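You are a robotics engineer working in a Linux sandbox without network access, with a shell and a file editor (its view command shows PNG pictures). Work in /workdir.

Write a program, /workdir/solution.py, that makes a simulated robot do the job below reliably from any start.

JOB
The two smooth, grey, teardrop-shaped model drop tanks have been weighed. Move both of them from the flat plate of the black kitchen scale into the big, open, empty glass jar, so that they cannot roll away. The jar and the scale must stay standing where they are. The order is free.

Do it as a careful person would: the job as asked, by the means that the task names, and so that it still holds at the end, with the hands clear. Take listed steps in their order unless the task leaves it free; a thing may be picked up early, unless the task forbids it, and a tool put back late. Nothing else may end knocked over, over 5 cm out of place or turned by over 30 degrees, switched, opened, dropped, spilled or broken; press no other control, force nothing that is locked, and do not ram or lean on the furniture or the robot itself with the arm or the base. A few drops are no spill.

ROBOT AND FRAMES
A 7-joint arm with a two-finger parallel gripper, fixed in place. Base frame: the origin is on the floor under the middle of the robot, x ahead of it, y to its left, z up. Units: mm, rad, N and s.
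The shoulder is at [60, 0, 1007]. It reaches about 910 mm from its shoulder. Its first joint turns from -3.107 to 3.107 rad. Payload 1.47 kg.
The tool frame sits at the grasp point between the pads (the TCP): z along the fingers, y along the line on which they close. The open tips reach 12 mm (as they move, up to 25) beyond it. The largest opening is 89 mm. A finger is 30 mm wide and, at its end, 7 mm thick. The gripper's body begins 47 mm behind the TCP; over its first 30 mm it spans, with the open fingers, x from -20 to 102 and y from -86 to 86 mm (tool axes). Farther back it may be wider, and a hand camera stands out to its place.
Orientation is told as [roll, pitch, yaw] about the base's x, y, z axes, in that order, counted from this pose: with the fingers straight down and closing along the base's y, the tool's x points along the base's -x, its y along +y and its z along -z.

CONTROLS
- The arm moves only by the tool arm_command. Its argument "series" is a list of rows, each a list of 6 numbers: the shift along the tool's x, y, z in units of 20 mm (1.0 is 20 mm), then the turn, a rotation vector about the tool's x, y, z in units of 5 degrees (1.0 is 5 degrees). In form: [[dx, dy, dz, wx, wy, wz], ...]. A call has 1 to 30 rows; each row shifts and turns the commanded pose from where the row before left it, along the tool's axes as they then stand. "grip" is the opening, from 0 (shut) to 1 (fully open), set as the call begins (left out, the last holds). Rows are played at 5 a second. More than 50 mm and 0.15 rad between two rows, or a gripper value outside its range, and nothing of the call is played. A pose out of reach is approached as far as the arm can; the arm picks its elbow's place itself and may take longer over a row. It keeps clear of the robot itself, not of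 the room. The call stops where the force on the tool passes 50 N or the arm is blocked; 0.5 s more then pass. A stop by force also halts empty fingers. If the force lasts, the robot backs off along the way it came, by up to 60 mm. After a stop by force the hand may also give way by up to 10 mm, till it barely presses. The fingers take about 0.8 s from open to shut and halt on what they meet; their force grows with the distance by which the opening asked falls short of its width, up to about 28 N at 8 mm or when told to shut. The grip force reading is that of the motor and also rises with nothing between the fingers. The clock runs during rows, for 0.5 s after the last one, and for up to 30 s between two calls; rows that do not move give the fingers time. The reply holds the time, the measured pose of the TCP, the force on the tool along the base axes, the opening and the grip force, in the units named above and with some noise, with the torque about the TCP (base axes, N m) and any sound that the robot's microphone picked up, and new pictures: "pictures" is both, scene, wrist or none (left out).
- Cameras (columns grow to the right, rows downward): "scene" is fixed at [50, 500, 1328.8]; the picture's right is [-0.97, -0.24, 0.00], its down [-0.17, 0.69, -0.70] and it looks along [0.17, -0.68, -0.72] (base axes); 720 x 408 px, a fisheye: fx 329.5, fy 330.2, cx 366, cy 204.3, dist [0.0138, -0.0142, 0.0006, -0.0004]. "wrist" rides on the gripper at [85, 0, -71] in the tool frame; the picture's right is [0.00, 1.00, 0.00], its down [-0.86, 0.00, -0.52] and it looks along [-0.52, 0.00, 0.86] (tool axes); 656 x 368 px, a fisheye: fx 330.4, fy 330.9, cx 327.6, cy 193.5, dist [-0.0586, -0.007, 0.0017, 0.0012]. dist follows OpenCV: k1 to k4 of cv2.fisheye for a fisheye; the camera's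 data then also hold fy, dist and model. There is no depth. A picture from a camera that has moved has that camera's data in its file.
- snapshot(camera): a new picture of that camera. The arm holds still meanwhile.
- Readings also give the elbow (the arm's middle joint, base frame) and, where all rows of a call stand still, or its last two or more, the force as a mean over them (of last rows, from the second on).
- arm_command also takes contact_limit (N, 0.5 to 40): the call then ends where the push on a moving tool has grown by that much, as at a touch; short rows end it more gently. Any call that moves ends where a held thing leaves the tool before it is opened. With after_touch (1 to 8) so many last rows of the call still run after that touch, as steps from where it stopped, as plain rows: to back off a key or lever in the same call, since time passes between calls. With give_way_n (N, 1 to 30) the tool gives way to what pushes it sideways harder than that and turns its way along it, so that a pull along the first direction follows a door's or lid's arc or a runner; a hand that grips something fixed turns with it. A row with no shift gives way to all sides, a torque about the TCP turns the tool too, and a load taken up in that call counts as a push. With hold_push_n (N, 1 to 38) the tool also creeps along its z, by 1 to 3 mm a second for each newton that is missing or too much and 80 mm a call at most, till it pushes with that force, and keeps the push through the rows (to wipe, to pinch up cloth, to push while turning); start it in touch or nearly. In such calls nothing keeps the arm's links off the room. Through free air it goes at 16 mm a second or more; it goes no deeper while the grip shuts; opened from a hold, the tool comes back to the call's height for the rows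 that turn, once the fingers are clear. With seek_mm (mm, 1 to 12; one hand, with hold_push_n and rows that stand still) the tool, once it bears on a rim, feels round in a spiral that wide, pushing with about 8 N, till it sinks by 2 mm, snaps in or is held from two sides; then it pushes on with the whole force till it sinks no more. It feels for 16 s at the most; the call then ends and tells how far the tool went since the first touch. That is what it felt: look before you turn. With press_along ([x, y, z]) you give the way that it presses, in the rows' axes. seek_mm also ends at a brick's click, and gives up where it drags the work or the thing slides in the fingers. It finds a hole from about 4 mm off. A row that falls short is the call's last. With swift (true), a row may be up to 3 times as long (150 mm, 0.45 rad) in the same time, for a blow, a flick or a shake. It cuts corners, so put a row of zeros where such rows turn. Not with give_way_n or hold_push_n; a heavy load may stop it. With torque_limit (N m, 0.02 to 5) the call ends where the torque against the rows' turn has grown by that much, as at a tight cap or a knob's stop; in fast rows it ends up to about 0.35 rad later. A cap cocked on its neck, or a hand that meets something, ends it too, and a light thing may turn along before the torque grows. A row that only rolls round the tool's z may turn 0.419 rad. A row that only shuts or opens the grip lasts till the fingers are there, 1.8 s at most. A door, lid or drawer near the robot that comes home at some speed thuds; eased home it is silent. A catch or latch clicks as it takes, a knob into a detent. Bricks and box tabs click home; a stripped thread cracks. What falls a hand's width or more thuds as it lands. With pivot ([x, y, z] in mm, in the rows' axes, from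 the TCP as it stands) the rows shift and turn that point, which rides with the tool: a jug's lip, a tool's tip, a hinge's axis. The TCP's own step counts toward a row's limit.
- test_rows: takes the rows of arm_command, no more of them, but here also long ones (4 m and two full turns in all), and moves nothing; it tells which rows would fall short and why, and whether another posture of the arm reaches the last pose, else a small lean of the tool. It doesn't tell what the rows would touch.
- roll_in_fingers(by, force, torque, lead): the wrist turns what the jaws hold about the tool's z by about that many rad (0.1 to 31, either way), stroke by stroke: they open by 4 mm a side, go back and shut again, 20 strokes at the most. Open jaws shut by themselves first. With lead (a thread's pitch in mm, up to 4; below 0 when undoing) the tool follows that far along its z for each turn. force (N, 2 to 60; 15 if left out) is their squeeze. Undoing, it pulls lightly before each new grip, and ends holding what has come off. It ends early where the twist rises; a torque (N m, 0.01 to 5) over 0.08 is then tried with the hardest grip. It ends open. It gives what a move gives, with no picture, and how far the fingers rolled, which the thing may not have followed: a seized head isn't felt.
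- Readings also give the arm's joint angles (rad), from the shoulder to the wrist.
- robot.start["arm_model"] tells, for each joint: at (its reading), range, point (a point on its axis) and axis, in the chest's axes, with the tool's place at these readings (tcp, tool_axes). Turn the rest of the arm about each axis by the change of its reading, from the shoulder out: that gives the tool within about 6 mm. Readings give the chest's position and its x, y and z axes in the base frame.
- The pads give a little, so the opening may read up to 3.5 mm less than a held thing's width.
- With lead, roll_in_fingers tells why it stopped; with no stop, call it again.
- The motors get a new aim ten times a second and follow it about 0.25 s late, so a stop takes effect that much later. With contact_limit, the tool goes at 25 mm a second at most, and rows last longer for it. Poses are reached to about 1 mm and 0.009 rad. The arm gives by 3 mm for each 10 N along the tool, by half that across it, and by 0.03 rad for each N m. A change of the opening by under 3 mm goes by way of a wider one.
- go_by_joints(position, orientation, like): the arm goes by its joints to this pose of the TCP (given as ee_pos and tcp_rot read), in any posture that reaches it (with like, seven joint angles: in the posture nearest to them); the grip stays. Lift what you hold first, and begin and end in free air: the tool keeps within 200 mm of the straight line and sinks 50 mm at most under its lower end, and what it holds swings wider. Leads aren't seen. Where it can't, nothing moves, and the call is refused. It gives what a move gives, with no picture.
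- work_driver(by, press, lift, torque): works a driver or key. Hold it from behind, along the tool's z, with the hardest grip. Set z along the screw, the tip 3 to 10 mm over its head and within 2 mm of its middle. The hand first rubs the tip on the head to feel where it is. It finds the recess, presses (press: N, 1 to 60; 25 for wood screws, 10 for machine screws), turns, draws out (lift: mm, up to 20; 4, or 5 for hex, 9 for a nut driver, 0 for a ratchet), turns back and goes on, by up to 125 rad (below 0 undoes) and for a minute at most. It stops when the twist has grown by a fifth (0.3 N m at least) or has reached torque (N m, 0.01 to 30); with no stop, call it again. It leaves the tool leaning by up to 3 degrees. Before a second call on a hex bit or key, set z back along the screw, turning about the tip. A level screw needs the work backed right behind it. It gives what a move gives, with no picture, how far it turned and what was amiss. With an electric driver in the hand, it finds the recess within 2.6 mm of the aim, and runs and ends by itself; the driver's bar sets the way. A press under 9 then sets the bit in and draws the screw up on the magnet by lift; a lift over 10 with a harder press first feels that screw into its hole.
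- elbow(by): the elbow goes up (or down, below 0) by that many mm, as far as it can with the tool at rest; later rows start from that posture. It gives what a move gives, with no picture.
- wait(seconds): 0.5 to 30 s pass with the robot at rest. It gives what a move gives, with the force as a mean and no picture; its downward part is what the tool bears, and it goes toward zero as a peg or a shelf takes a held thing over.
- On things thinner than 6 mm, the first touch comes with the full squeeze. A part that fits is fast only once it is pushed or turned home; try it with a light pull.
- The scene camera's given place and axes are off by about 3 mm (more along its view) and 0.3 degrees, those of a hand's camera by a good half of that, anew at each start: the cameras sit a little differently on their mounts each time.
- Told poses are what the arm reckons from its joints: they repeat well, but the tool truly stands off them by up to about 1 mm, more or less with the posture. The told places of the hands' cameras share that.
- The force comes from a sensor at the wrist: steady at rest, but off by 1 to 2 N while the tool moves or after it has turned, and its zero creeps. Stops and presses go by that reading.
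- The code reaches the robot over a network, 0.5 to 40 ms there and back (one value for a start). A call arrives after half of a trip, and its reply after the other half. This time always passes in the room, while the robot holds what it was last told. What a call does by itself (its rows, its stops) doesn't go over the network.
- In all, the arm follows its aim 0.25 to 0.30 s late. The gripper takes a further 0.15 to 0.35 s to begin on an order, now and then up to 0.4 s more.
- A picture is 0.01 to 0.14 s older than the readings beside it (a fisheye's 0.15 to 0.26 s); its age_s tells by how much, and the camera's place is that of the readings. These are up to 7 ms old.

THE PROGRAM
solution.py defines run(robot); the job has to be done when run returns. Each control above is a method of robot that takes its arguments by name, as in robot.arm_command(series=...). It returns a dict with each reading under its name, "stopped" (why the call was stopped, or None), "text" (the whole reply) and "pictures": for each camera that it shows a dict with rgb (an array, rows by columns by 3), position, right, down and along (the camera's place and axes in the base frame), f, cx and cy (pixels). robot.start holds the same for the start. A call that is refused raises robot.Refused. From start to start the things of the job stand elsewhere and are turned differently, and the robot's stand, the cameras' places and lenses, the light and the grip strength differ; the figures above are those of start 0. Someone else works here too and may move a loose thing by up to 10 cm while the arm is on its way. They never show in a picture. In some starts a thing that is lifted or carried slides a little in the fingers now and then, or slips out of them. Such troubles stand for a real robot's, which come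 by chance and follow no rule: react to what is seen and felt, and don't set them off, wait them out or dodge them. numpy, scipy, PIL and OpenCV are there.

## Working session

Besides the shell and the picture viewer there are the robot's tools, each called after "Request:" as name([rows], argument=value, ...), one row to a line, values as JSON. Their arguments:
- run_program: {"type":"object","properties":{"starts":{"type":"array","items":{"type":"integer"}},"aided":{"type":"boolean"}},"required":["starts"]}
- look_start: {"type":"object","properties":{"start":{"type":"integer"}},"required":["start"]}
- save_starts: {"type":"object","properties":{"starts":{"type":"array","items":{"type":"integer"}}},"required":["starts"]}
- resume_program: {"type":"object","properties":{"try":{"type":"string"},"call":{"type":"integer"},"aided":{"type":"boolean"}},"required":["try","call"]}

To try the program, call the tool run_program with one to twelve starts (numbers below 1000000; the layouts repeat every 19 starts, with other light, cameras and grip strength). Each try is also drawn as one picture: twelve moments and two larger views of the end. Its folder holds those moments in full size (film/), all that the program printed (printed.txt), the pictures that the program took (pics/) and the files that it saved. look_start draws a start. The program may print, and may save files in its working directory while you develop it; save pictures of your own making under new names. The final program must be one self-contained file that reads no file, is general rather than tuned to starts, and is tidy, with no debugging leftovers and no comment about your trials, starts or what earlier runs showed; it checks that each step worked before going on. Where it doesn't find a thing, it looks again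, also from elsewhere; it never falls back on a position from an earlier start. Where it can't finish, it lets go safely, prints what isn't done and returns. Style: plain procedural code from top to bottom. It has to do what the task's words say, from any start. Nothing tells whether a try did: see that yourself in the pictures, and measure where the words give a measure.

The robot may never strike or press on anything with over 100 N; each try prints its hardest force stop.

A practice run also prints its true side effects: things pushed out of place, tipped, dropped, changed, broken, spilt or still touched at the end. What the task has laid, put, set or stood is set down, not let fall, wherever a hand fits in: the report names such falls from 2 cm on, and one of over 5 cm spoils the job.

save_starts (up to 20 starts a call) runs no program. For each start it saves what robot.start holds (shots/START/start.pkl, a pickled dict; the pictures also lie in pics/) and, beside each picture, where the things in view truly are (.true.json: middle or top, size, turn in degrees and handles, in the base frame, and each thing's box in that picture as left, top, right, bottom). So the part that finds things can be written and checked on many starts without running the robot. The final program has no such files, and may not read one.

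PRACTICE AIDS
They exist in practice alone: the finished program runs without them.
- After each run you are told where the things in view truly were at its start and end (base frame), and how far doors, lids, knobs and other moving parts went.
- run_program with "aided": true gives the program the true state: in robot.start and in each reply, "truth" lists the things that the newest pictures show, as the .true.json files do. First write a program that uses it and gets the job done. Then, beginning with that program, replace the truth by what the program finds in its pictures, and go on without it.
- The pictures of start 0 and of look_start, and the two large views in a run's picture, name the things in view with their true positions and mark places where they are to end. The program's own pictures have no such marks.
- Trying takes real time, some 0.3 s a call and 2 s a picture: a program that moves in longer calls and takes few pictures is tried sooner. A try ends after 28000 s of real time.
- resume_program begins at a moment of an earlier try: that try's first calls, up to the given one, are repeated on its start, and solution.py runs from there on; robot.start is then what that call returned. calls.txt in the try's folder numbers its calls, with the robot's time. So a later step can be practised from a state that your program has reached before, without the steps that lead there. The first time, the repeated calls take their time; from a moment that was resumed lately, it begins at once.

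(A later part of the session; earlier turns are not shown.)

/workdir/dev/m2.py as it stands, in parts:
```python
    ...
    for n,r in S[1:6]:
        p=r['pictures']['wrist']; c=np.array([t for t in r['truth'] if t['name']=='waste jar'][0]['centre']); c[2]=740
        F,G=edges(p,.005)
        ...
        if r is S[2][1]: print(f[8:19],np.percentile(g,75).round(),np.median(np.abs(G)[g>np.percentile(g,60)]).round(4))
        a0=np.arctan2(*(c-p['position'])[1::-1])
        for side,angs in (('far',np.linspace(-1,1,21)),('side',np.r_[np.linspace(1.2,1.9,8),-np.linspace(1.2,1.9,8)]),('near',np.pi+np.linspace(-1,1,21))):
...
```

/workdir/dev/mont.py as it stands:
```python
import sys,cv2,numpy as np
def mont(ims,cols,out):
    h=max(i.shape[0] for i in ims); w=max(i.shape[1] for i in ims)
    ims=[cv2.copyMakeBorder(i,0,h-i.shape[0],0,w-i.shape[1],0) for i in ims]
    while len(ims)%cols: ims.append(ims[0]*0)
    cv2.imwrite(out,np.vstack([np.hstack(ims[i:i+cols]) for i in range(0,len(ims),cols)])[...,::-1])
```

View /workdir/pics/a.png

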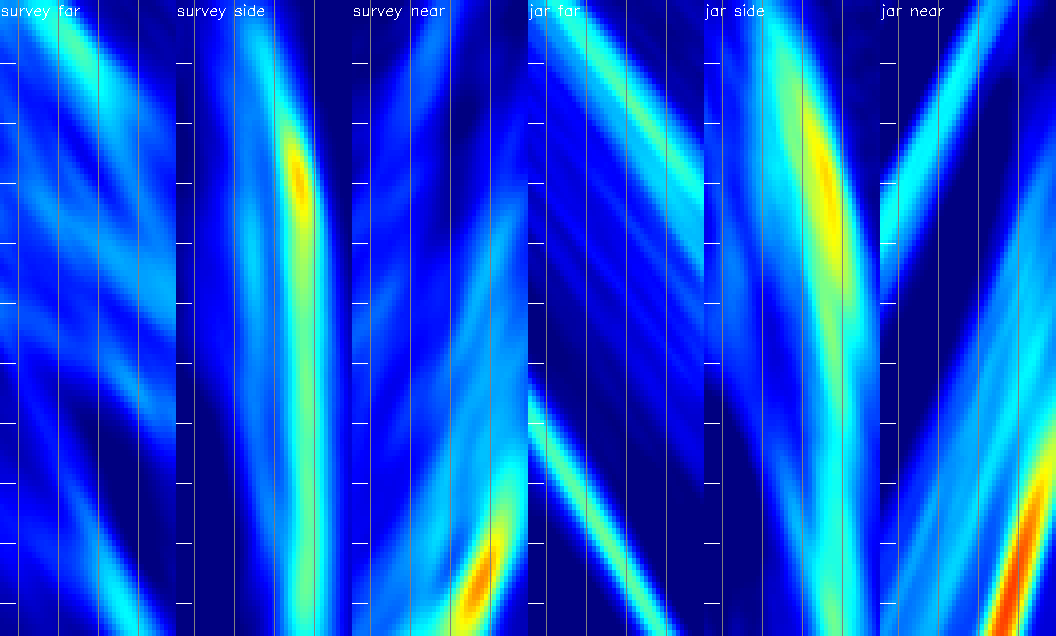

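```bash
cd /workdir/dev; cat > p1_head.py <<'EOF'
"""Move the two model drop tanks from the kitchen scale into the glass jar.

A tank is longer than the jar is wide. So it is taken by its tail with a
slanted hand, swung upright and stood in the jar on its nose. A tank whose tail
can't be taken that way is first turned round on the scale. All things are
found by fitting their outlines to the edges in the hand camera's pictures.
Lengths are in mm, in the base frame unless said otherwise.
"""
import itertools

import cv2
import numpy as np
from scipy.ndimage import map_coordinates
from scipy.spatial.transform import Rotation

UP = np.array([0.0, 0.0, 1.0])
TOOL_DOWN = np.diag([-1.0, 1.0, -1.0])
SHOULDER = np.array([60.0, 0.0, 1007.0])

BENCH_Z = 740.0
PLATE_Z = BENCH_Z + 18.0
PLATE_HALF = np.array([85.0, 110.0])
DISPLAY_AT = np.array([0.0, -86.0, 0.0])  # in the scale's own axes
BUTTON_AT = np.array([55.0, -86.0, 0.0])

JAR_HEIGHT = 92.0
JAR_FLOOR = 4.0
JAR_RADIUS = 34.0
MOUTH_RADIUS = 26.5  # inside
BELLY_RADIUS = 31.0  # inside

# A tank's pose is (tip of its tail, unit axis toward its nose).
TANK_LENGTH = 102.5
TANK_RADIUS = 10.2
TANK_STATIONS = np.array([0, 10, 22, 34, 46, 56, 65, 74, 82, 89, 94, 98, 102.5])
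TANK_RADII = np.array([0.4, 2.8, 5.4, 7.5, 9.1, 10, 10.2, 10, 9.1, 7.7, 6, 3.8, 0.5])
EOF
cat > p2_geom.py <<'EOF'


# ---------------------------------------------------------------- geometry

def unit(v):
    return v / np.maximum(np.linalg.norm(v, axis=-1, keepdims=True), 1e-9)


def level(angle):
    """Level unit vector(s) at this bearing."""
    angle = np.asarray(angle, float)
    return np.stack([np.cos(angle), np.sin(angle), 0 * angle], -1)


def bearing(v):
    return np.arctan2(v[..., 1], v[..., 0])


def wrap(angle):
    return (angle + np.pi) % (2 * np.pi) - np.pi


def turn(rotation_vector):
    return Rotation.from_rotvec(rotation_vector).as_matrix()


def flat_distance(a, b):
    return np.linalg.norm((a - b)[..., :2], axis=-1)


def disc(radius, step):
    """Level grid of points within a radius of the origin."""
    line = step * np.arange(-(radius // step), radius // step + 1)
    points = np.stack(np.meshgrid(line, line, 0.0), -1).reshape(-1, 3)
    return points[np.linalg.norm(points, axis=1) <= radius]


def tank_radius(station):
    return np.interp(station, TANK_STATIONS, TANK_RADII)


def tank_middle(tank):
    return tank[0] + TANK_LENGTH / 2 * tank[1]


def gap_to_tank(points, tank):
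    tail, axis = tank
    station = np.clip((points - tail) @ axis, 0, TANK_LENGTH)
    nearest = tail + station[..., None] * axis
    return np.linalg.norm(points - nearest, axis=-1) - tank_radius(station)


def gap_between_tanks(one, other):
    points = one[0][..., None, :] + TANK_STATIONS[:, None] * one[1][..., None, :]
    return (gap_to_tank(points, other) - TANK_RADII).min(-1)


def beyond_plate(points, scale):
    """How far points lie outside the plate, seen from above (below 0: over it)."""
    middle, axes = scale
    return (np.abs(((points - middle) @ axes)[..., :2]) - PLATE_HALF).max(-1)


def fingertip_z(width):
    """How far the tips stand beyond the TCP: the fingers swing on 55 mm links."""
    return np.sqrt(55.0 ** 2 - (width / 2 - 9) ** 2) - 30


def finger_points(width):
    """Points on the fingers in the tool's axes: (finger, cross-section, point, 3)."""
    sections = []
    for side in (-1, 1):
        for back in (0, 4, 8, 12, 16, 20, 25, 30, 36, 40, 50, 70):
            thick = np.interp(back, [0, 36, 40, 50, 70], [7, 12, 19, 30, 42])
            half = 15 if back < 40 else 19
            sections.append([[x, side * (width / 2 + y), fingertip_z(width) - back]
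                             for x in np.linspace(-half, half, 5) for y in (0, thick)])
    return np.array(sections).reshape(2, -1, 10, 3)


def tool_pose(reply):
    axes = Rotation.from_euler("xyz", reply["tcp_rot"]).as_matrix() @ TOOL_DOWN
    return np.array(reply["ee_pos"], float), axes
EOF
cat > p3_vision.py <<'EOF'


# ---------------------------------------------------------------- seeing

def project(view, points):
    """Pixels (column, row) of points in a fisheye picture."""
    q = (points - view["position"]) @ np.array([view["right"], view["down"], view["along"]]).T
    off_axis = np.hypot(q[..., 0], q[..., 1]) + 1e-9
    angle = np.arctan2(off_axis, q[..., 2])
    gain = angle * np.polyval([*view["dist"][::-1], 1], np.minimum(angle, 1.5) ** 2) / off_axis
    return np.stack([view["cx"] + view["f"] * gain * q[..., 0],
                     view["cy"] + view["fy"] * gain * q[..., 1]], -1)


def sample(image, pixels):
    return map_coordinates(image, [pixels[..., 1], pixels[..., 0]], order=1)


def edge_field(shade, seen):
    """Edges as complex numbers of twice their direction; faint and strong ones count alike."""
    smooth = cv2.GaussianBlur(shade, (0, 0), 1.1)
    slope = (cv2.Scharr(smooth, -1, 1, 0) + 1j * cv2.Scharr(smooth, -1, 0, 1)) / 32
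    strongest = cv2.dilate(np.abs(slope) ** 2, np.ones((5, 5)))
    return -seen * slope ** 2 / (strongest + 0.005 ** 2)


def blank_out(view, shapes):
    """The view without what these convex sets of points hide."""
    hidden = np.zeros(view["seen"].shape, np.uint8)
    for points in shapes:
        pixels = project(view, points.reshape(-1, 3)).astype(np.int32)
        cv2.fillConvexPoly(hidden, cv2.convexHull(pixels), 1)
    seen = view["seen"] * (1 - cv2.dilate(hidden, np.ones((15, 15))))
    sharp = edge_field(view["shade"], seen)
    soft = cv2.GaussianBlur(sharp.real, (0, 0), 2) + 1j * cv2.GaussianBlur(sharp.imag, (0, 0), 2)
    return dict(view, seen=seen, sharp=sharp, soft=soft)


def make_view(reply):
    """The hand camera's picture with its edges, the fingers and the lens's border left out."""
    view = dict(reply["pictures"]["wrist"])
    view["shade"] = np.log(view["rgb"].astype(np.float32).mean(2) + 10)
    rows, columns = np.indices(view["shade"].shape)
    in_lens = np.hypot(columns - view["cx"], rows - view["cy"]) < 0.98 * view["f"]
    view["seen"] = in_lens.astype(np.float32)
    position, axes = view["tool"] = tool_pose(reply)
    fingers = position + finger_points(reply["width"]) @ axes.T
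    return blank_out(view, [*fingers[:, :9], *fingers[:, 8:]])


def edge_score(views, outline, field="sharp"):
    """How well outline(camera) -> (points, tangents, weights) lies on edges: 0 to 1."""
    total, count, whole = 0.0, 0.0, 0.0
    for view in views:
        points, tangents, weights = outline(view["position"])
        pixels = project(view, points)
        way = unit(project(view, points + 0.2 * tangents) - pixels) @ [1, -1j]
        total += (weights * (sample(view[field], pixels) * way ** 2).real).sum(-1)
        count += (weights * sample(view["seen"], pixels)).sum(-1)
        whole += points.shape[-2]
    return total / np.maximum(count, 0.45 * whole)


def climb(score, start, steps):
    """Maximise score(rows of parameters, field) near start. Returns (score, parameters)."""
    moves = np.array(list(itertools.product((0, -1, 1), repeat=len(start)))) * steps
    best = np.array(start, float)
    for field, size in (("soft", 1), ("sharp", 0.5), ("sharp", 0.25), ("sharp", 0.1)):
        for _ in range(6):
            scores = score(best + size * moves, field)
            best = best + size * moves[scores.argmax()]
            if scores.argmax() == 0:
                break
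    return scores.max(), best


def search_flat(views, middle, radius, shape, count):
    """The likeliest (x, y, bearing) of a flat closed outline in the level plane round middle."""
    step = 2.0
    line = np.arange(-radius, radius, step)
    grid = middle + np.stack(np.meshgrid(line, line, 0.0), -1)[:, :, 0]
    field, cover = 0.0, 0.0
    for view in views:
        pixels = project(view, grid)
        seen = cv2.erode(sample(view["seen"], pixels), np.ones((5, 5)))
        field += edge_field(sample(cv2.blur(view["shade"], (3, 3)), pixels), seen)
        cover += seen
    field /= cover + 0.5
    corners = shape @ [1, 1j] / step
    points, ways = (corners + np.roll(corners, 1)) / 2, corners - np.roll(corners, 1)
    half = int(np.abs(points).max()) + 3
    best, best_angle = np.zeros(field.shape), np.zeros(field.shape)
    for angle in np.radians(np.arange(0, 360, 4)):
        at = points * np.exp(1j * angle) + (half + 0.5) * (1 + 1j)
        stencil = np.zeros((2 * half + 1, 2 * half + 1), complex)
        stencil[at.imag.astype(int), at.real.astype(int)] = np.exp(2j * (np.angle(ways) + angle))
        match = cv2.filter2D(field.real, -1, stencil.real) + cv2.filter2D(field.imag, -1, stencil.imag)
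        best_angle[match > best] = angle
        best = np.maximum(best, match)
    places = []
    for _ in range(count):
        peak = np.unravel_index(best.argmax(), best.shape)
        places.append([*grid[peak][:2], best_angle[peak]])
        best[flat_distance(grid, grid[peak]) < 18] = 0
    return places


def shade_at(views, points):
    """Median log brightness of the points that are seen; NaN if none is."""
    shades = []
    for view in views:
        pixels = project(view, points)
        shades.extend(sample(view["shade"], pixels)[sample(view["seen"], pixels) > 0.99])
    return np.median(shades) if shades else np.nan


def find_scale(views, near, radius):
    """The scale as (middle of its plate, its axes), or None."""
    side = np.linspace(-1, 1, 20, endpoint=False)
    border = np.concatenate([(1 + 1j * side) * 1j ** k for k in range(4)])
    shape = np.column_stack([border.real, border.imag]) * PLATE_HALF
    rim = np.column_stack([shape, np.zeros(len(shape))])
    ways = unit(np.roll(rim, -1, 0) - rim)

    def score(rows, field):
        axes = turn(-rows[:, 2:] * UP)
        points = (rows * [1, 1, 0] + PLATE_Z * UP)[:, None] + rim @ axes
        return edge_score(views, lambda camera: (points, ways @ axes, 1.0), field)

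    for place in search_flat(views, np.array([*near[:2], PLATE_Z]), radius, shape, 4):
        quality, (x, y, angle) = climb(score, place, [2, 2, 0.02])
        middle = np.array([x, y, PLATE_Z])
        axes = turn(angle * UP)
        plate, around = (shade_at(views, middle + k * rim @ axes.T) for k in (0.8, 1.25))
        if quality > 0.3 and around - plate > 0.5:
            ends = [shade_at(views, middle + k * axes @ DISPLAY_AT + disc(11, 2)) for k in (1, -1)]
            display, far_end = np.nan_to_num(ends, nan=plate + 0.3)
            return middle, axes if display > far_end else axes * [-1, -1, 1]
    return None


def tank_outline(tails, axes, camera):
    """The silhouettes of tanks as the camera sees them."""
    stations = np.tile(np.arange(4.0, 101, 4), 2)
    sides = np.repeat([-1, 1], len(stations) // 2)
    radii = tank_radius(stations)
    slopes = (tank_radius(stations + 2) - tank_radius(stations - 2)) / 4
    sight = tails - camera
    along = (sight * axes).sum(-1, keepdims=True)
    across = sight - along * axes
    cosines = (slopes * (along + stations) - radii) / (np.linalg.norm(across, axis=-1)[:, None] + 1e-6)
    weights = np.abs(cosines) < 1
    cosines = np.clip(cosines, -1, 1)
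    away, axes = unit(across)[:, None], axes[:, None]
    outward = cosines[..., None] * away + (sides * np.sqrt(1 - cosines ** 2))[..., None] * np.cross(axes, away)
    points = tails[:, None] + stations[:, None] * axes + radii[:, None] * outward
    return points, unit(np.cross(outward - slopes[:, None] * axes, points - camera)), weights


def fit_tank(views, poses, start, steps):
    """Fit a tank whose poses(rows of parameters) -> (tails, axes). Returns (score, tank)."""
    def score(rows, field):
        return edge_score(views, lambda camera: tank_outline(*poses(rows), camera), field)

    quality, best = climb(score, start, steps)
    tails, axes = poses(best[None])
    return quality, (tails[0], axes[0])


def tank_colour(views, tank):
    """The tank's colour over that of the white bench, per channel, as logarithms."""
    ratios = []
    for view in views:
        pixels = project(view, tank[0] + np.arange(20, 95, 3)[:, None] * tank[1])
        columns, rows = pixels[sample(view["seen"], pixels) > 0.99].astype(int).T
        low, high = np.percentile(view["shade"][view["seen"] > 0], [75, 95])
        bench = np.median(view["rgb"][(view["shade"] >= low) & (view["shade"] <= high)], 0)
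        ratios.extend(np.log((view["rgb"][rows, columns] + 1.0) / (bench + 1.0)))
    return np.median(ratios, 0) if ratios else np.full(3, np.nan)


def is_grey(views, tank):
    colour = tank_colour(views, tank)
    return np.ptp(colour) < 0.25 and -1.3 < colour.mean() < -0.1


def distinct_tanks(views, fits, least):
    """Of (score, tank) pairs, the good grey ones that don't overlap a better one."""
    tanks = []
    for quality, tank in sorted(fits, key=lambda fit: -fit[0]):
        if all(gap_between_tanks(tank, other) > -5 for other in tanks):
            DEBUG.append((quality, tank, tank_colour(views, tank)))  #DEV
            if quality > least and is_grey(views, tank):
                tanks.append(tank)
    return tanks


def find_lying_tanks(views, scale, near, radius):
    """The tanks that lie on the scale or on the bench round a place, the clearest first."""
    stations = np.linspace(0, TANK_LENGTH, 40)
    flank = np.column_stack([stations - TANK_LENGTH / 2, tank_radius(stations)])
    shape = np.vstack([flank, flank[::-1] * [1, -1]])
    fits = []
    for ground in (PLATE_Z, BENCH_Z):
        height = (ground + TANK_RADIUS) * UP

        def poses(rows):
            axes = level(rows[:, 2])
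            return rows * [1, 1, 0] + height - TANK_LENGTH / 2 * axes, axes

        for x, y, angle in search_flat(views, near * [1, 1, 0] + height, radius, shape, 10):
            reverse = [*([x, y, 0] + 18 * level(angle))[:2], angle + np.pi]
            for start in ([x, y, angle], reverse):
                quality, tank = fit_tank(views, poses, start, [2, 2, 0.04])
                if (beyond_plate(tank[0] + 60 * tank[1], scale) < 3) == (ground == PLATE_Z):
                    fits.append((quality, tank))
    return distinct_tanks(views, fits, 0.45)


def jar_outline(feet, camera):
    """The edges that glass jars standing at these places show to the camera."""
    sight = bearing(feet - camera)[:, None]
    distance = flat_distance(feet, camera)[:, None]
    arcs = [(28.0, JAR_HEIGHT, np.linspace(-np.pi, np.pi, 30, endpoint=False)),  # rim
            (33.3, 72.0, np.outer([-1, 1], np.linspace(0.9, 1.7, 6)).ravel()),  # shoulders
            (33.5, 2.0, np.pi + np.linspace(-1.4, 1.4, 22)),  # near side of the foot
            (29.0, JAR_FLOOR, np.linspace(-1.1, 1.1, 10))]  # far side of the floor
    points = [radius * level(sight + angles) + height * UP for radius, height, angles in arcs]
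    tangents = [level(sight + angles + np.pi / 2) for _, _, angles in arcs]
    weights = [np.ones(part.shape[:2]) for part in points]
    graze = np.arccos(-JAR_RADIUS / np.maximum(distance, JAR_RADIUS))
    wall_weight = np.clip(2 * (distance - JAR_RADIUS) / (camera[2] - BENCH_Z), 0, 2)
    for side in (-1, 1):
        wall = JAR_RADIUS * level(sight + side * graze) + np.linspace(6, 66, 10)[:, None] * UP
        points.append(wall)
        tangents.append(np.broadcast_to(UP, wall.shape))
        weights.append(np.broadcast_to(wall_weight, wall.shape[:2]))
    return feet[:, None] + np.hstack(points), np.hstack(tangents), np.hstack(weights)


def fit_jar(views, near, radius):
    """The best place for the jar's foot within a radius. Returns (score, foot)."""
    def score(rows, field):
        feet = np.column_stack([rows, np.full(len(rows), BENCH_Z)])
        return edge_score(views, lambda camera: jar_outline(feet, camera), field)

    grid = (near + disc(radius, 5 if radius > 150 else 3))[:, :2]
    scores = np.concatenate([score(grid[i:i + 1000], "soft") for i in range(0, len(grid), 1000)])
    fits = []
    while len(fits) < 8 and scores.max() > -1:
        peak = grid[scores.argmax()]
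        fits.append(climb(score, peak, [2, 2]))
        scores[flat_distance(grid, peak) < 10] = -1
    quality, (x, y) = max(fits, key=lambda fit: fit[0])
    DEBUG.append(max([0] + [q for q, p in fits if np.hypot(*(p - [x, y])) > 15]))  #DEV
    return quality, np.array([x, y, BENCH_Z])
EOF
cat > lib.py <<'EOF'
import pickle,glob,time,os
DEBUG=[]
for f in ('p1_head','p2_geom','p3_vision','p4_plan'):
    if os.path.exists(f'/workdir/dev/{f}.py'): exec(open(f'/workdir/dev/{f}.py').read())
from mont import mont
np.set_printoptions(precision=2,suppress=True,linewidth=200)
def true(r,name): return [t for t in r['truth'] if t['name']==name]
EOF
cat > t1.py <<'EOF'
from lib import *
for f in sorted(glob.glob('../runs/004_*/shots.pkl')):
    S=pickle.load(open(f,'rb')); t0=time.time()
    V=[make_view(r) for n,r in S]; r=S[2][1]
    mid=SHOULDER+560*level(np.pi/4)
    sc=find_scale(V[1:4],mid,450)
    out=f[12:19]+f" scale {(sc[0]-true(r,'kitchen scale')[0]['centre'])[:2]} {np.degrees(bearing(sc[1][:,0])):.1f}"
    DEBUG.clear(); T=find_lying_tanks(V[1:4],sc,mid,450)
    for t in T:
        e=min(((tank_middle(t)-x['centre'],np.degrees(wrap(bearing(-t[1])-np.radians(x['yaw'])))) for x in true(r,'model drop tank')),key=lambda e:np.linalg.norm(e[0]))
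        out+=f' tank {e[0][:2]} {e[1]:.1f}'
    out+=' '+' '.join(f'{q:.2f}{c}' for q,t,c in DEBUG[:3])+'\n     '
    for idx,rad in (([1,2,3],400),([4,5],130),([6],130),([7],130)):
        j=np.array(true(S[idx[0]][1],'waste jar')[0]['centre'])
        q,p=fit_jar([V[i] for i in idx],mid if rad>200 else j+[7,11,0],rad); out+=f' jar {q:.2f}/{DEBUG[-1]:.2f} {(p-j)[:2]}'
    print(out,f'{time.time()-t0:.0f}s',flush=True)
mont([(v['rgb']*(.5+.5*v['seen'][...,None])+(1-v['seen'][...,None])*[80,0,0]).astype(np.uint8) for v in (V[2],V[7])],2,'../pics/a.png')
EOF
python3 t1.py
```

```text
start1/ scale [-1.22  1.78] -45.3 tank [-0.52  1.69] 0.1 tank [-1.12  1.58] 0.1 tank [152.83  31.68] -104.4 tank [ 85.18 126.28] -94.9 0.74[-0.43 -0.41 -0.43] 0.61[-0.4  -0.37 -0.38] 0.56[-0.81 -0.79 -0.81]
      jar 0.54/0.18 [-0.32  1.68] jar 0.47/0.17 [-2.8  0.2] jar 0.23/0.18 [-4.  3.] jar 0.35/0.17 [-2.5  0. ] 7s
start10 scale [0.48 2.28] -44.7 tank [-0.22  2.09] 0.1 tank [-0.02  2.48] 0.4 tank [ -4.93 116.11] 117.5 tank [ 1.82 77.6 ] 100.9 0.78[-0.7  -0.69 -0.73] 0.63[-0.66 -0.66 -0.73] 0.50[-0.52 -1.14 -1.21]
      jar 0.58/0.17 [-0.72  1.78] jar 0.53/0.11 [-2.7 -0.8] jar 0.37/0.15 [-4.2 -0.5] jar 0.34/0.20 [-3.5  0. ] 6s
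start11 scale [-5.32  0.18] -44.9 tank [-4.42 -0.22] 0.7 tank [-3.72  1.28] 1.4 tank [-56.82   8.38] 16.7 0.67[-0.68 -0.68 -0.75] 0.65[-0.86 -0.9  -1.  ] 0.51[-0.6  -0.94 -0.95]
      jar 0.44/0.19 [-2.02  1.48] jar 0.43/0.10 [-1.3 -1.8] jar 0.27/0.17 [-1.5 -2.5] jar 0.35/0.22 [ 0.  -2.2] 6s
start12 scale [1.48 1.18] -45.1 tank [4.48 1.48] 0.9 tank [40.98 65.68] 166.4 tank [0.64 2.24] 0.3 0.60[-0.75 -0.75 -0.82] 0.58[-1.08 -1.11 -1.17] 0.56[-0.56 -0.55 -0.6 ]
      jar 0.50/0.24 [1.88 1.78] jar 0.46/0.15 [-3.5  1. ] jar 0.26/0.22 [-20.2   4.2] jar 0.30/0.26 [-2.   1.5] 6s
start14 scale [1.28 0.28] -44.7 tank [ 0.78 -0.32] -0.4 tank [ 0.48 -0.02] 0.1 tank [72.78 73.18] 95.8 0.72[-0.43 -0.43 -0.47] 0.71[-0.68 -0.69 -0.76] 0.51[-0.65 -0.66 -0.69]
      jar 0.60/0.19 [0.28 0.68] jar 0.49/0.12 [-3.  -0.3] jar 0.31/0.22 [-2.3 -0.2] jar 0.30/0.20 [-4.  -0.5] 6s
start17 scale [-9.82  0.98] -45.4 tank [-3.97  0.78] -0.2 tank [ 9.98 48.98] 22.8 tank [-5.22 -0.12] 0.9 0.57[-0.69 -0.67 -0.71] 0.51[-0.88 -0.89 -0.93] 0.49[-0.54 -0.5  -0.54]
      jar 0.30/0.20 [-2.72  1.28] jar 0.38/0.20 [-0.3 -1. ] jar 0.25/0.19 [ 3.  -1.3] jar 0.31/0.23 [ 1.5 -1. ] 6s
start18 scale [-3.52 -0.02] -45.3 tank [-2.22 -0.72] 0.5 tank [-2.22 -1.02] 0.0 tank [-91.72  -7.02] -15.4 tank [85.03 -0.72] -114.9 tank [39.04 78.9 ] 77.9 0.71[-0.57 -0.53 -0.57] 0.65[-0.5  -0.46 -0.49] 0.53[-0.52 -0.48 -0.46]
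      jar 0.51/0.21 [-0.02  0.78] jar 0.48/0.14 [-2.  -1.2] jar 0.29/0.17 [-2.  -1.8] jar 0.32/0.30 [ 0.5 -0.3] 6s
start3/ scale [-1.52  2.98] -45.0 tank [-1.52  1.78] -0.4 tank [75.83 96.98] -92.8 tank [-0.7   1.98] 0.2 tank [ 38.18 167.78] -89.0 0.61[-0.74 -0.74 -0.8 ] 0.53[-0.91 -0.92 -0.96] 0.53[-0.84 -0.85 -0.93]
      jar 0.48/0.19 [-1.82  1.68] jar 0.48/0.11 [-2.3 -0.8] jar 0.40/0.22 [-5.2 -1. ] jar 0.33/0.20 [-1.3  0.3] 6s
start5/ scale [-3.22 -0.72] -45.3 tank [-2.62  1.18] 0.8 tank [0.18 1.88] -0.4 tank [ 37.48 102.48] -75.0 0.68[-0.55 -0.5  -0.51] 0.67[-0.54 -0.5  -0.51] 0.55[-0.53 -1.02 -1.02]
      jar 0.44/0.20 [-0.32 -0.52] jar 0.50/0.13 [ 0.7 -0.3] jar 0.27/0.24 [-0.5 -0.8] jar 0.47/0.30 [ 2.  -0.2] 6s
start6/ scale [-3.32  5.48] -45.1 tank [96.67  4.21] 107.6 tank [-4.12  0.98] -0.2 tank [-82.08  -6.8 ] 33.2 tank [76.93  8.48] 108.8 0.52[-0.5  -1.15 -1.2 ] 0.52[-0.5  -1.15 -1.2 ] 0.52[-0.5  -1.15 -1.2 ]
      jar 0.32/0.25 [-0.32 -0.02] jar 0.43/0.15 [ 0.8 -1.7] jar 0.26/0.18 [ 0.5 -1. ] jar 0.25/0.19 [ 1. -1.] 7s
start7/ scale [-1.52  0.18] -44.6 tank [-1.13  0.3 ] -0.3 tank [-2.22  1.68] 0.9 tank [76.48 -6.52] -164.6 0.73[-0.52 -0.48 -0.5 ] 0.63[-0.74 -0.74 -0.8 ] 0.52[-0.84 -0.83 -0.86]
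      jar 0.43/0.24 [ 0.28 -0.02] jar 0.45/0.20 [0.8 0.7] jar 0.25/0.18 [-0.5  0.7] jar 0.32/0.22 [0.5 1.5] 7s
start9/ scale [-0.22 -0.52] -45.1 tank [ 0.25 -0.5 ] 0.3 tank [-0.46 -0.56] 1.1 tank [ 68.04 101.9 ] -91.5 tank [26.18 57.78] 130.3 0.77[-0.57 -0.56 -0.63] 0.65[-0.74 -0.75 -0.8 ] 0.54[-0.58 -1.   -1.04]
      jar 0.43/0.27 [0.78 0.28] jar 0.39/0.16 [-0.5  0.3] jar 0.30/0.18 [0.5 1. ] jar 0.36/0.23 [-0.2  0.5] 6s
```

View /workdir/pics/a.png

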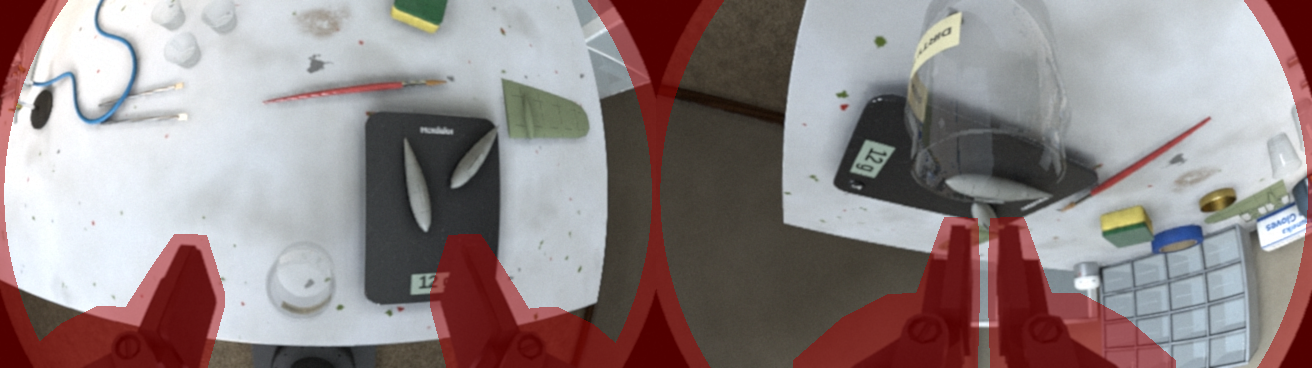

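```bash
cd /workdir/dev; cat > t2.py <<'EOF'
from lib import *
from scipy.optimize import least_squares
def unproj(v,uv):
    K=np.array([[v['f'],0,v['cx']],[0,v['fy'],v['cy']],[0,0,1]])
    q=cv2.fisheye.undistortPoints(uv[None].astype(float),K,v['dist'])[0]
    return np.c_[q,np.ones(len(q))]@np.array([v['right'],v['down'],v['along']])
def adj(v,x):
    R=v['tool'][1]; Q=turn(R@x[3:6]/100)
    return dict(v,position=v['position']+R@x[:3],right=Q@v['right'],down=Q@v['down'],along=Q@v['along'])
def onb(v,uv):
    d=unproj(v,uv); return v['position']+d*((740-v['position'][2])/d[:,2:])
res={}; ims=[]
for f in sorted(glob.glob('../runs/004_*/shots.pkl')):
    S=pickle.load(open(f,'rb')); V=[make_view(r) for n,r in S][1:7]; U=[]
    for v in V:
        s=cv2.GaussianBlur(v['shade'],(0,0),.8); bg=cv2.morphologyEx(s,cv2.MORPH_CLOSE,np.ones((15,15)))
        n,l,st,c=cv2.connectedComponentsWithStats(((bg-s>.3)&(bg>4.6)&(v['seen']>0)).astype(np.uint8))
        U.append(c[(st[:,4]>=2)&(st[:,2:4].max(1)<14)])
    x=np.zeros(6)
    for gate in (9,5,2.5,1.5):
        P=[onb(adj(v,x),u) for v,u in zip(V,U)]; M=[]
        for i in range(6):
            for j in range(i):
                D=np.linalg.norm(P[i][:,None]-P[j],axis=2); a,b=np.nonzero((D<gate)&(D==D.min(1,keepdims=True))&(D==D.min(0))); M.append((i,j,a,b))
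        def r(x):
            P=[onb(adj(v,x),u) for v,u in zip(V,U)]
            return np.concatenate([(P[i][a]-P[j][b])[:,:2].ravel() for i,j,a,b in M])
        o=least_squares(r,x,loss='cauchy',f_scale=gate/4,diff_step=None); x=o.x
    print(f[12:19],x,len(o.fun),o.fun.std().round(2)); res[f]=x
    if len(ims)<2:
        v=adj(V[0],x); im=cv2.resize((255*(v['rgb'][225:345,120:240]/255)**.5).astype(np.uint8),None,fx=5,fy=5,interpolation=cv2.INTER_CUBIC)
        p,R=v['tool']
        for u in project(v,p+finger_points(88.8)[0,:10].reshape(-1,3)@R.T): cv2.circle(im,tuple(((u-[120,225]+.5)*5).astype(int)),2,(255,0,0),-1)
        ims.append(im)
pickle.dump(res,open('cal.pkl','wb')); mont(ims,2,'../pics/a.png')
EOF
python3 t2.py
```

```text
start1/ [-2.52  0.39  0.12 -0.05  0.15  0.07] 124 0.53
start10 [-2.56  1.38  0.62  0.08  0.19  0.07] 324 0.46
start11 [ 2.11  1.81  0.53  0.05 -0.78 -0.02] 154 0.57
start12 [-2.92 -1.65 -2.62 -0.22  0.14 -0.18] 102 0.43
start14 [-0.48  0.08  2.77  0.3  -0.6   0.01] 200 0.55
start17 [ 2.39  0.41 -3.67  0.2  -0.11 -0.39] 142 0.45
start18 [-0.71  0.69 -1.34  0.32  0.1  -0.59] 220 0.38
start3/ [-1.75  1.05  3.28 -0.02 -0.11 -0.14] 200 0.52
start5/ [ 0.88  1.27 -1.31  0.25  0.01 -0.09] 120 0.45
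start6/ [ 1.39  1.45 -4.61  0.06  0.11 -0.03] 282 0.35
start7/ [ 0.78 -1.14 -0.39 -0.19 -0.05 -0.11] 164 0.42
start9/ [-1.26  0.05 -0.34  0.07  0.13 -0.07] 98 0.43
```

View /workdir/pics/a.png

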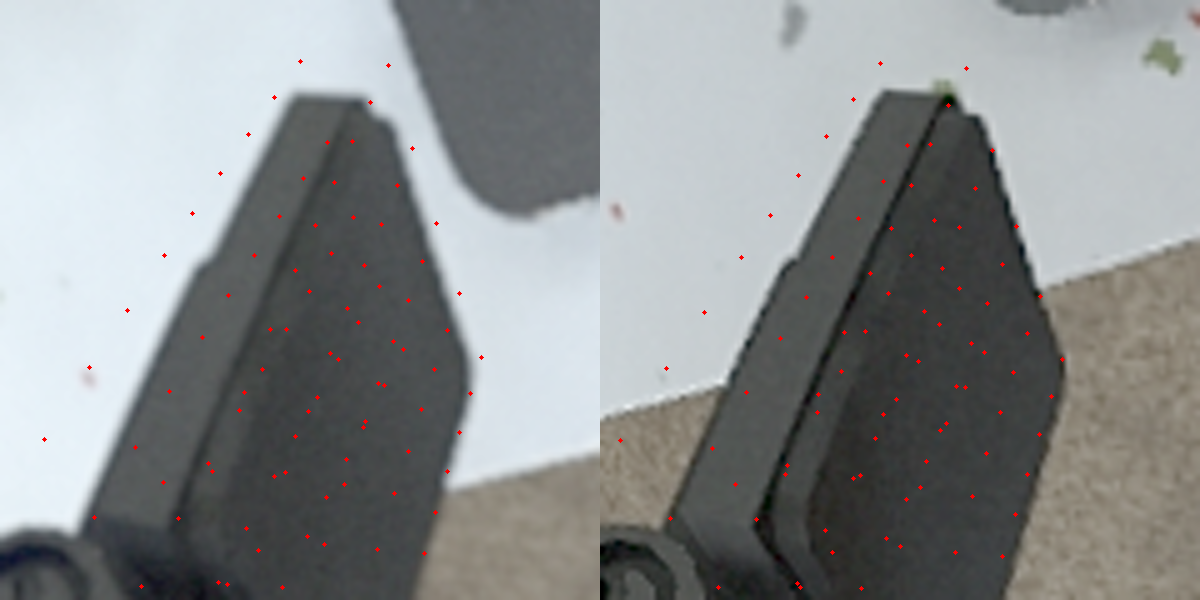

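```bash
cd /workdir/dev; cat > t3.py <<'EOF'
exec(open('t2.py').read().split('res={}')[0])
res=pickle.load(open('cal.pkl','rb'))
for f,pts in (('../runs/004_start1/shots.pkl',[(95,500),(198,270),(218,248),(295,93),(362,97),(392,125),(468,355),(447,500)]),('../runs/004_start10/shots.pkl',[(72,500),(182,268),(203,250),(283,91),(350,94),(380,120),(462,350),(437,500)])):
    v=adj(make_view(pickle.load(open(f,'rb'))[1][1]),res[f]); p,R=v['tool']
    d=unproj(v,np.array(pts)/5+[119.5,224.5])@R; c=(v['position']-p)@R
    print(np.array([c+x*((15-c[0])/x[0] if i<5 else (-44.4-c[1])/x[1]) for i,x in enumerate(d)]).round(1).tolist())
EOF
python3 t3.py
```

```text
[[15.0, -51.1, -27.4], [15.0, -51.2, -8.8], [15.0, -50.5, -6.7], [15.0, -50.5, 8.7], [15.0, -45.2, 8.6], [11.3, -44.4, 10.1], [-12.4, -44.4, 10.0], [-16.4, -44.4, -1.7]]
[[15.0, -51.0, -27.2], [15.0, -50.8, -8.4], [15.0, -49.9, -6.6], [15.0, -50.0, 9.2], [15.0, -44.7, 9.3], [10.7, -44.4, 11.7], [-14.3, -44.4, 12.5], [-18.0, -44.4, -0.1]]
```

```bash
cd /workdir/dev; cat > t4.py <<'EOF'
exec(open('t2.py').read().split('res={}')[0])
from scipy.optimize import minimize
res=pickle.load(open('cal.pkl','rb'))
VV={f:[make_view(r) for n,r in pickle.load(open(f,'rb'))[1:4]] for f in res}
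def segs(m):
    y1,y2,zt,zp,xf=m
    s=np.array([[(15,y1,-25),(15,y1,-10)],[(15,y2,-5),(15,y2,8)],[(15,49.5,zt),(15,46,zt)],[(9,44.4,zp),(-10,44.4,zp)],[(xf,44.4,4),(xf,44.4,-12)]])
    s=np.vstack([s,s*[1,-1,1]]); return np.linspace(s[:,0],s[:,1],10,axis=1).reshape(-1,3),np.repeat(unit(s[:,1]-s[:,0]),10,0)
def sc(V,m,rows,field):
    P,T=segs(m)
    return np.mean([edge_score([v],lambda c:(v['tool'][0]+(P-rows[:,None])@v['tool'][1].T,T@v['tool'][1].T,1.),field) for v in V],0)
m=np.array([51,50.2,9,11,-17.]); g=np.array(list(itertools.product(np.arange(-6,7,1.5),repeat=3)))
for it in range(3):
    X={f:climb(lambda r,fl:sc(V,m,r,fl),g[sc(V,m,g,'soft').argmax()],[.7]*3) for f,V in VV.items()}
    E=[]
    for f in X:
        x=res[f]; eff=x[:3]+np.cross(x[3:]/100,[-85,0,140]); E.append(X[f][1]-eff)
        if it==2: print(f[12:19],round(X[f][0],2),X[f][1],eff)
    b=np.mean(E,0); print(m,b,np.std(E,0),np.mean([x[1] for x in X.values()],0))
    m=minimize(lambda m:-sum(sc(VV[f],m,X[f][1][None]-b,'sharp')[0] for f in X),m,method='Nelder-Mead',options=dict(initial_simplex=np.vstack([m,m+.3*np.eye(5)]),maxfev=250)).x
EOF
python3 t4.py
```

```text
[ 51.   50.2   9.   11.  -17. ] [-3.3   2.22 -3.46] [4.29 1.99 3.24] [-3.78  2.7  -4.1 ]
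[ 51.2   50.06   9.64   9.94 -17.12] [-3.46  0.88 -2.85] [4.93 2.71 2.78] [-3.95  1.37 -3.49]
start1/ 0.09 [-4.75  3.56 -5.58] [-2.31  0.4   0.24]
start10 0.1 [-10.72   3.77   1.38] [-2.3   1.21  0.78]
start11 0.08 [-7.22 -5.83 -2.93] [ 1.02  1.76 -0.13]
start12 0.05 [ 5.72 -3.94 -2.2 ] [-2.73 -1.19 -2.5 ]
start14 0.06 [-0.83  0.   -7.44] [-1.31 -0.34  2.27]
start17 0.12 [-1.6   4.92 -8.1 ] [ 2.24  0.46 -3.76]
start18 0.08 [-5.93  1.95 -3.14] [-0.57  0.74 -1.26]
start3/ 0.07 [-5.02  4.67 -3.87] [-1.9   1.2   3.19]
start5/ 0.08 [-5.48  4.95 -4.22] [ 0.9  1.  -1.3]
start6/ 0.09 [-4.85  4.78 -2.23] [ 1.55  1.4  -4.51]
start7/ 0.1 [-4.61  2.38 -3.94] [ 0.71 -0.78 -0.43]
start9/ 0.07 [-5.27  3.91 -2.76] [-1.07  0.01 -0.23]
[ 50.86  49.54   9.08  10.9  -14.86] [-3.73  1.6  -3.11] [4.38 3.37 3.22] [-4.21  2.09 -3.75]
```

```bash
cd /workdir/dev; sed -i 's/VV={f:\[make_view(r) for/VV={f:[blank_out(dict(make_view(r),seen=np.ones((368,656),np.float32)),[]) for/' t4.py; python3 t4.py
```

```text
[ 51.   50.2   9.   11.  -17. ] [-1.44 -0.22  1.09] [0.48 0.42 0.5 ] [-1.92  0.27  0.46]
[ 52.19  51.23   9.35  10.4  -15.14] [-0.02 -0.2   0.03] [0.47 0.42 0.51] [-0.5   0.29 -0.61]
start1/ 0.65 [-1.95  0.35  0.21] [-2.31  0.4   0.24]
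start10 0.72 [-1.85  0.35  0.59] [-2.3   1.21  0.78]
start11 0.76 [ 0.1   1.22 -1.18] [ 1.02  1.76 -0.13]
start12 0.7 [-2.54 -0.7  -1.95] [-2.73 -1.19 -2.5 ]
start14 0.8 [-2.1  -0.63  1.99] [-1.31 -0.34  2.27]
start17 0.82 [ 2.4   0.42 -3.38] [ 2.24  0.46 -3.76]
start18 0.71 [-0.52  1.04 -0.24] [-0.57  0.74 -1.26]
start3/ 0.66 [-1.95  1.5   2.69] [-1.9   1.2   3.19]
start5/ 0.79 [ 1.6   0.35 -1.43] [ 0.9  1.  -1.3]
start6/ 0.82 [ 1.5   0.73 -4.15] [ 1.55  1.4  -4.51]
start7/ 0.78 [ 0.17 -0.7  -0.52] [ 0.71 -0.78 -0.43]
start9/ 0.72 [-0.94 -0.42  0.14] [-1.07  0.01 -0.23]
[ 52.19  51.24   9.35  10.41 -15.12] [-0.03 -0.2   0.03] [0.47 0.42 0.52] [-0.51  0.29 -0.6 ]
```

```bash
cd /workdir/dev; python3 - <<'EOF'
s=open('p3_vision.py').read()
s=s.replace('''def make_view(reply):
    """The hand camera's picture with its edges, the fingers and the lens's border left out."""
    view = dict(reply["pictures"]["wrist"])
    view["shade"] = np.log(view["rgb"].astype(np.float32).mean(2) + 10)
    rows, columns = np.indices(view["shade"].shape)
    in_lens = np.hypot(columns - view["cx"], rows - view["cy"]) < 0.98 * view["f"]
    view["seen"] = in_lens.astype(np.float32)
    position, axes = view["tool"] = tool_pose(reply)
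''','''def make_view(reply, mount_error):
    """The hand camera's picture with its edges, the fingers and the lens's border left out."""
    view = dict(reply["pictures"]["wrist"])
    view["shade"] = np.log(view["rgb"].astype(np.float32).mean(2) + 10)
    rows, columns = np.indices(view["shade"].shape)
    in_lens = np.hypot(columns - view["cx"], rows - view["cy"]) < 0.98 * view["f"]
    view["seen"] = in_lens.astype(np.float32)
    position, axes = view["tool"] = tool_pose(reply)
    view["position"] = view["position"] + axes @ mount_error
''')
s=s.replace('''def search_flat(''','''def find_mount_error(replies):
    """How far the camera sits off its told place, from where it shows the wide open fingers."""
    lines = np.array([[(15, 52.2, -25), (15, 52.2, -10)], [(15, 51.2, -5), (15, 51.2, 8)],
                      [(15, 50.2, 9.4), (15, 46.5, 9.4)], [(9, 44.4, 10.4), (-10, 44.4, 10.4)],
                      [(-15.1, 44.4, 4), (-15.1, 44.4, -12)]])
    lines = np.vstack([lines, lines * [1, -1, 1]])
    points = np.linspace(lines[:, 0], lines[:, 1], 10, axis=1).reshape(-1, 3)
    ways = np.repeat(unit(lines[:, 1] - lines[:, 0]), 10, 0)
    views = []
    for reply in replies:
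        view = make_view(reply, np.zeros(3))
        position, axes = view["tool"]
        view.update({name: view[name] @ axes for name in ("right", "down", "along")},
                    position=(view["position"] - position) @ axes, seen=np.ones_like(view["seen"]))
        views.append(blank_out(view, []))

    def score(rows, field):
        return edge_score(views, lambda camera: (points - rows[:, None], ways, 1.0), field)

    grid = np.array(list(itertools.product(np.arange(-7.5, 8, 1.5), repeat=3)))
    quality, error = climb(score, grid[score(grid, "soft").argmax()], [0.7] * 3)
    DEBUG.append(("mount", quality, error))  #DEV
    return error if quality > 0.4 else np.zeros(3)


def search_flat(''')
a=s.index('def tank_colour'); b=s.index('def find_lying_tanks')
s=s[:a]+'''def is_grey(views, tank):
    """Whether the tank's body has the hue of the white bench and is darker, yet not black."""
    ratios = []
    for view in views:
        pixels = project(view, tank[0] + np.arange(20, 95, 3)[:, None] * tank[1])
        columns, rows = pixels[sample(view["seen"], pixels) > 0.99].astype(int).T
        low, high = np.percentile(view["shade"][view["seen"] > 0], [80, 96])
        bench = np.median(view["rgb"][(view["shade"] >= low) & (view["shade"] <= high)], 0)
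        ratios.extend(np.log((view["rgb"][rows, columns] + 1.0) / (bench + 1.0)))
    if not ratios:
        return False
    colour = np.median(ratios, 0)
    DEBUG.append(("colour", colour))  #DEV
    return np.ptp(colour) < 0.3 and -1.5 < colour.mean() < 0


def tank_evidence(views, tank):
    """The edge score of the weaker parts of a tank's outline; one chance edge doesn't raise it."""
    def outline(camera):
        return [part[0].reshape(8, 6, *part.shape[2:])
                for part in tank_outline(tank[0][None], tank[1][None], camera)]

    return np.sort(edge_score(views, outline))[:5].mean()


def distinct_tanks(views, candidates, least):
    """The well seen, grey candidates that don't overlap a better one."""
    tanks = []
    evidence = np.array([tank_evidence(views, tank) for tank in candidates])
    for index in np.argsort(-evidence):
        tank = candidates[index]
        if all(gap_between_tanks(tank, other) > -5 for other in tanks):
            DEBUG.append(("tank", evidence[index], tank_middle(tank)))  #DEV
            if evidence[index] > least and is_grey(views, tank):
                tanks.append(tank)
    return tanks


'''+s[b:]
s=s.replace('np.arange(4.0, 101, 4)','np.linspace(5, 99, 24)')
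s=s.replace('''                quality, tank = fit_tank(views, poses, start, [2, 2, 0.04])''','''                tank = fit_tank(views, poses, start, [2, 2, 0.04])''').replace('fits.append((quality, tank))','fits.append(tank)').replace('distinct_tanks(views, fits, 0.45)','distinct_tanks(views, fits, 0.42)')
s=s.replace('''    quality, best = climb(score, start, steps)
    tails, axes = poses(best[None])
    return quality, (tails[0], axes[0])''','''    tails, axes = poses(climb(score, start, steps)[1][None])
    return tails[0], axes[0]''').replace('-> (tails, axes). Returns (score, tank)."""','-> (tails, axes), beginning at start."""')
open('p3_vision.py','w').write(s)
s=open('p2_geom.py').read()
s=s.replace('[0, 36, 40, 50, 70], [7, 12, 19, 30, 42]','[0, 36, 40, 50, 70], [7, 8, 17, 26, 42]').replace('            half = 15 if back < 40 else 19\n','').replace('np.linspace(-half, half, 5)','np.linspace(-15, 15, 5)')
open('p2_geom.py','w').write(s)
s=open('t1.py').read()
s=s.replace('V=[make_view(r) for','me=find_mount_error([r for n,r in S[1:4]]); V=[make_view(r,me) for').replace("' '.join(f'{q:.2f}{c}' for q,t,c in DEBUG[:3])","' '.join([f'{d[1]:.2f}' for d in DEBUG if d[0]=='tank'][:4])")
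open('t1.py','w').write(s)
EOF
sed -i 's/precision=2/precision=1/' lib.py; python3 t1.py
```

```text
start1/ scale [-3.   0.3] -45.1 tank [-2.  -0.1] 0.1 tank [-2.7  1.3] -0.1 tank [145.   35.8] -102.8 0.71 0.50 0.48 0.39
      jar 0.54/0.20 [-1.2  0.2] jar 0.47/0.16 [-0.7  0.2] jar 0.25/0.19 [-2.3  0.7] jar 0.33/0.19 [2.3 0.5] 7s
start10 scale [-0.7  1.2] -44.7 tank [-1.5  1.2] 0.1 tank [-2.  1.] 0.4 0.79 0.61 0.44 0.44
      jar 0.57/0.18 [-1.2 -0. ] jar 0.52/0.10 [-1.  -0.7] jar 0.37/0.15 [-1.8 -0.2] jar 0.34/0.19 [-1.3  0.3] 6s
start11 scale [-4.2 -0.9] -44.9 tank [-3.1 -1.2] 0.7 tank [-3.1 -0.3] 1.1 0.65 0.59 0.44 0.44
      jar 0.46/0.19 [-1.7  0.5] jar 0.44/0.10 [-1.5 -0.5] jar 0.27/0.18 [-1.8 -1. ] jar 0.34/0.23 [ 0.7 -0.8] 6s
start12 scale [-1.5  0.2] -45.0 tank [38.2 64.3] 166.7 tank [1.  0.5] 0.4 tank [-2.6  0.9] 0.1 0.49 0.46 0.43 0.38
      jar 0.53/0.24 [-0.7 -0.2] jar 0.49/0.16 [-0.8  0. ] jar 0.27/0.24 [-4.   1.2] jar 0.34/0.25 [-0.9  0.7] 6s
start14 scale [-1.2 -0.3] -44.7 tank [-1.2 -0.2] 0.4 tank [-0.8 -0.5] -0.1 tank [68.2 76. ] 88.8 0.77 0.63 0.43 0.38
      jar 0.56/0.19 [ 0.3 -1. ] jar 0.48/0.12 [-1.2 -0.7] jar 0.31/0.22 [ 0.5 -0.2] jar 0.31/0.20 [-0.8 -0.5] 6s
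start17 scale [-3.5 -1.3] -45.5 tank [-2.5 -0. ] 0.2 tank [-2.5 -0.3] 0.7 tank [19.3 44. ] 19.8 0.52 0.51 0.47 0.40
      jar 0.28/0.19 [-2.2  0.5] jar 0.41/0.18 [-2.  -0.2] jar 0.29/0.20 [0.3 0. ] jar 0.33/0.20 [-0.8 -0.2] 6s
start18 scale [-3.  -0.8] -45.3 tank [-1.8 -1.5] 0.5 tank [-1.8 -1.9] -0.3 tank [84.9 -1.7] -113.6 tank [-89.5  -6.3] -15.8 0.66 0.61 0.46 0.45
      jar 0.51/0.21 [-0.  -0.2] jar 0.48/0.14 [-1.5 -0.2] jar 0.35/0.17 [0.5 1.2] jar 0.34/0.29 [-1.2  0. ] 6s
start3/ scale [-1.8  1.5] -45.0 tank [-1.2  1.8] -0.1 tank [-1.2  1. ] 0.2 tank [72.7 97.3] -91.9 0.80 0.73 0.47 0.38
      jar 0.53/0.19 [-1.2  0.2] jar 0.45/0.11 [-1.3  0.5] jar 0.38/0.21 [-2.5  0.3] jar 0.29/0.25 [-1.3  0.8] 6s
start5/ scale [-0.5  0.7] -45.5 tank [1.3 2. ] -0.4 tank [-0.4  1.4] 0.1 tank [  0.5 176.9] 110.4 0.61 0.60 0.46 0.44
      jar 0.43/0.20 [-0.  -0.2] jar 0.51/0.14 [-1.  0.] jar 0.28/0.24 [-2.5 -0.5] jar 0.47/0.30 [0. 0.] 6s
start6/ scale [-0.5 -0. ] -45.1 tank [-1.3 -0.5] 0.3 tank [-1.4 -0.5] 0.4 0.70 0.61 0.45 0.45
      jar 0.45/0.23 [-0.3 -0.2] jar 0.46/0.16 [-0.3 -0.8] jar 0.28/0.18 [-1.3 -0.2] jar 0.28/0.20 [ 3. -1.] 6s
start7/ scale [-1.8  0.8] -44.6 tank [-1.3  0.3] -0.3 tank [-2.1  1.8] 0.9 tank [77.3 -7.3] -164.4 0.69 0.56 0.45 0.35
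      jar 0.44/0.24 [-0.3  0.2] jar 0.45/0.20 [0.7 0. ] jar 0.25/0.18 [-0.7  0.2] jar 0.35/0.22 [-1.   0.8] 7s
start9/ scale [-1.3 -0.7] -45.1 tank [-0.3 -0.2] 0.1 tank [-1.6 -0.6] 1.1 tank [22.5 60.2] 130.6 0.74 0.57 0.46 0.46
      jar 0.45/0.27 [0.2 0.2] jar 0.39/0.15 [ 0.2 -0.3] jar 0.28/0.18 [-1.  0.] jar 0.34/0.24 [ 1.  -0.3] 7s
```

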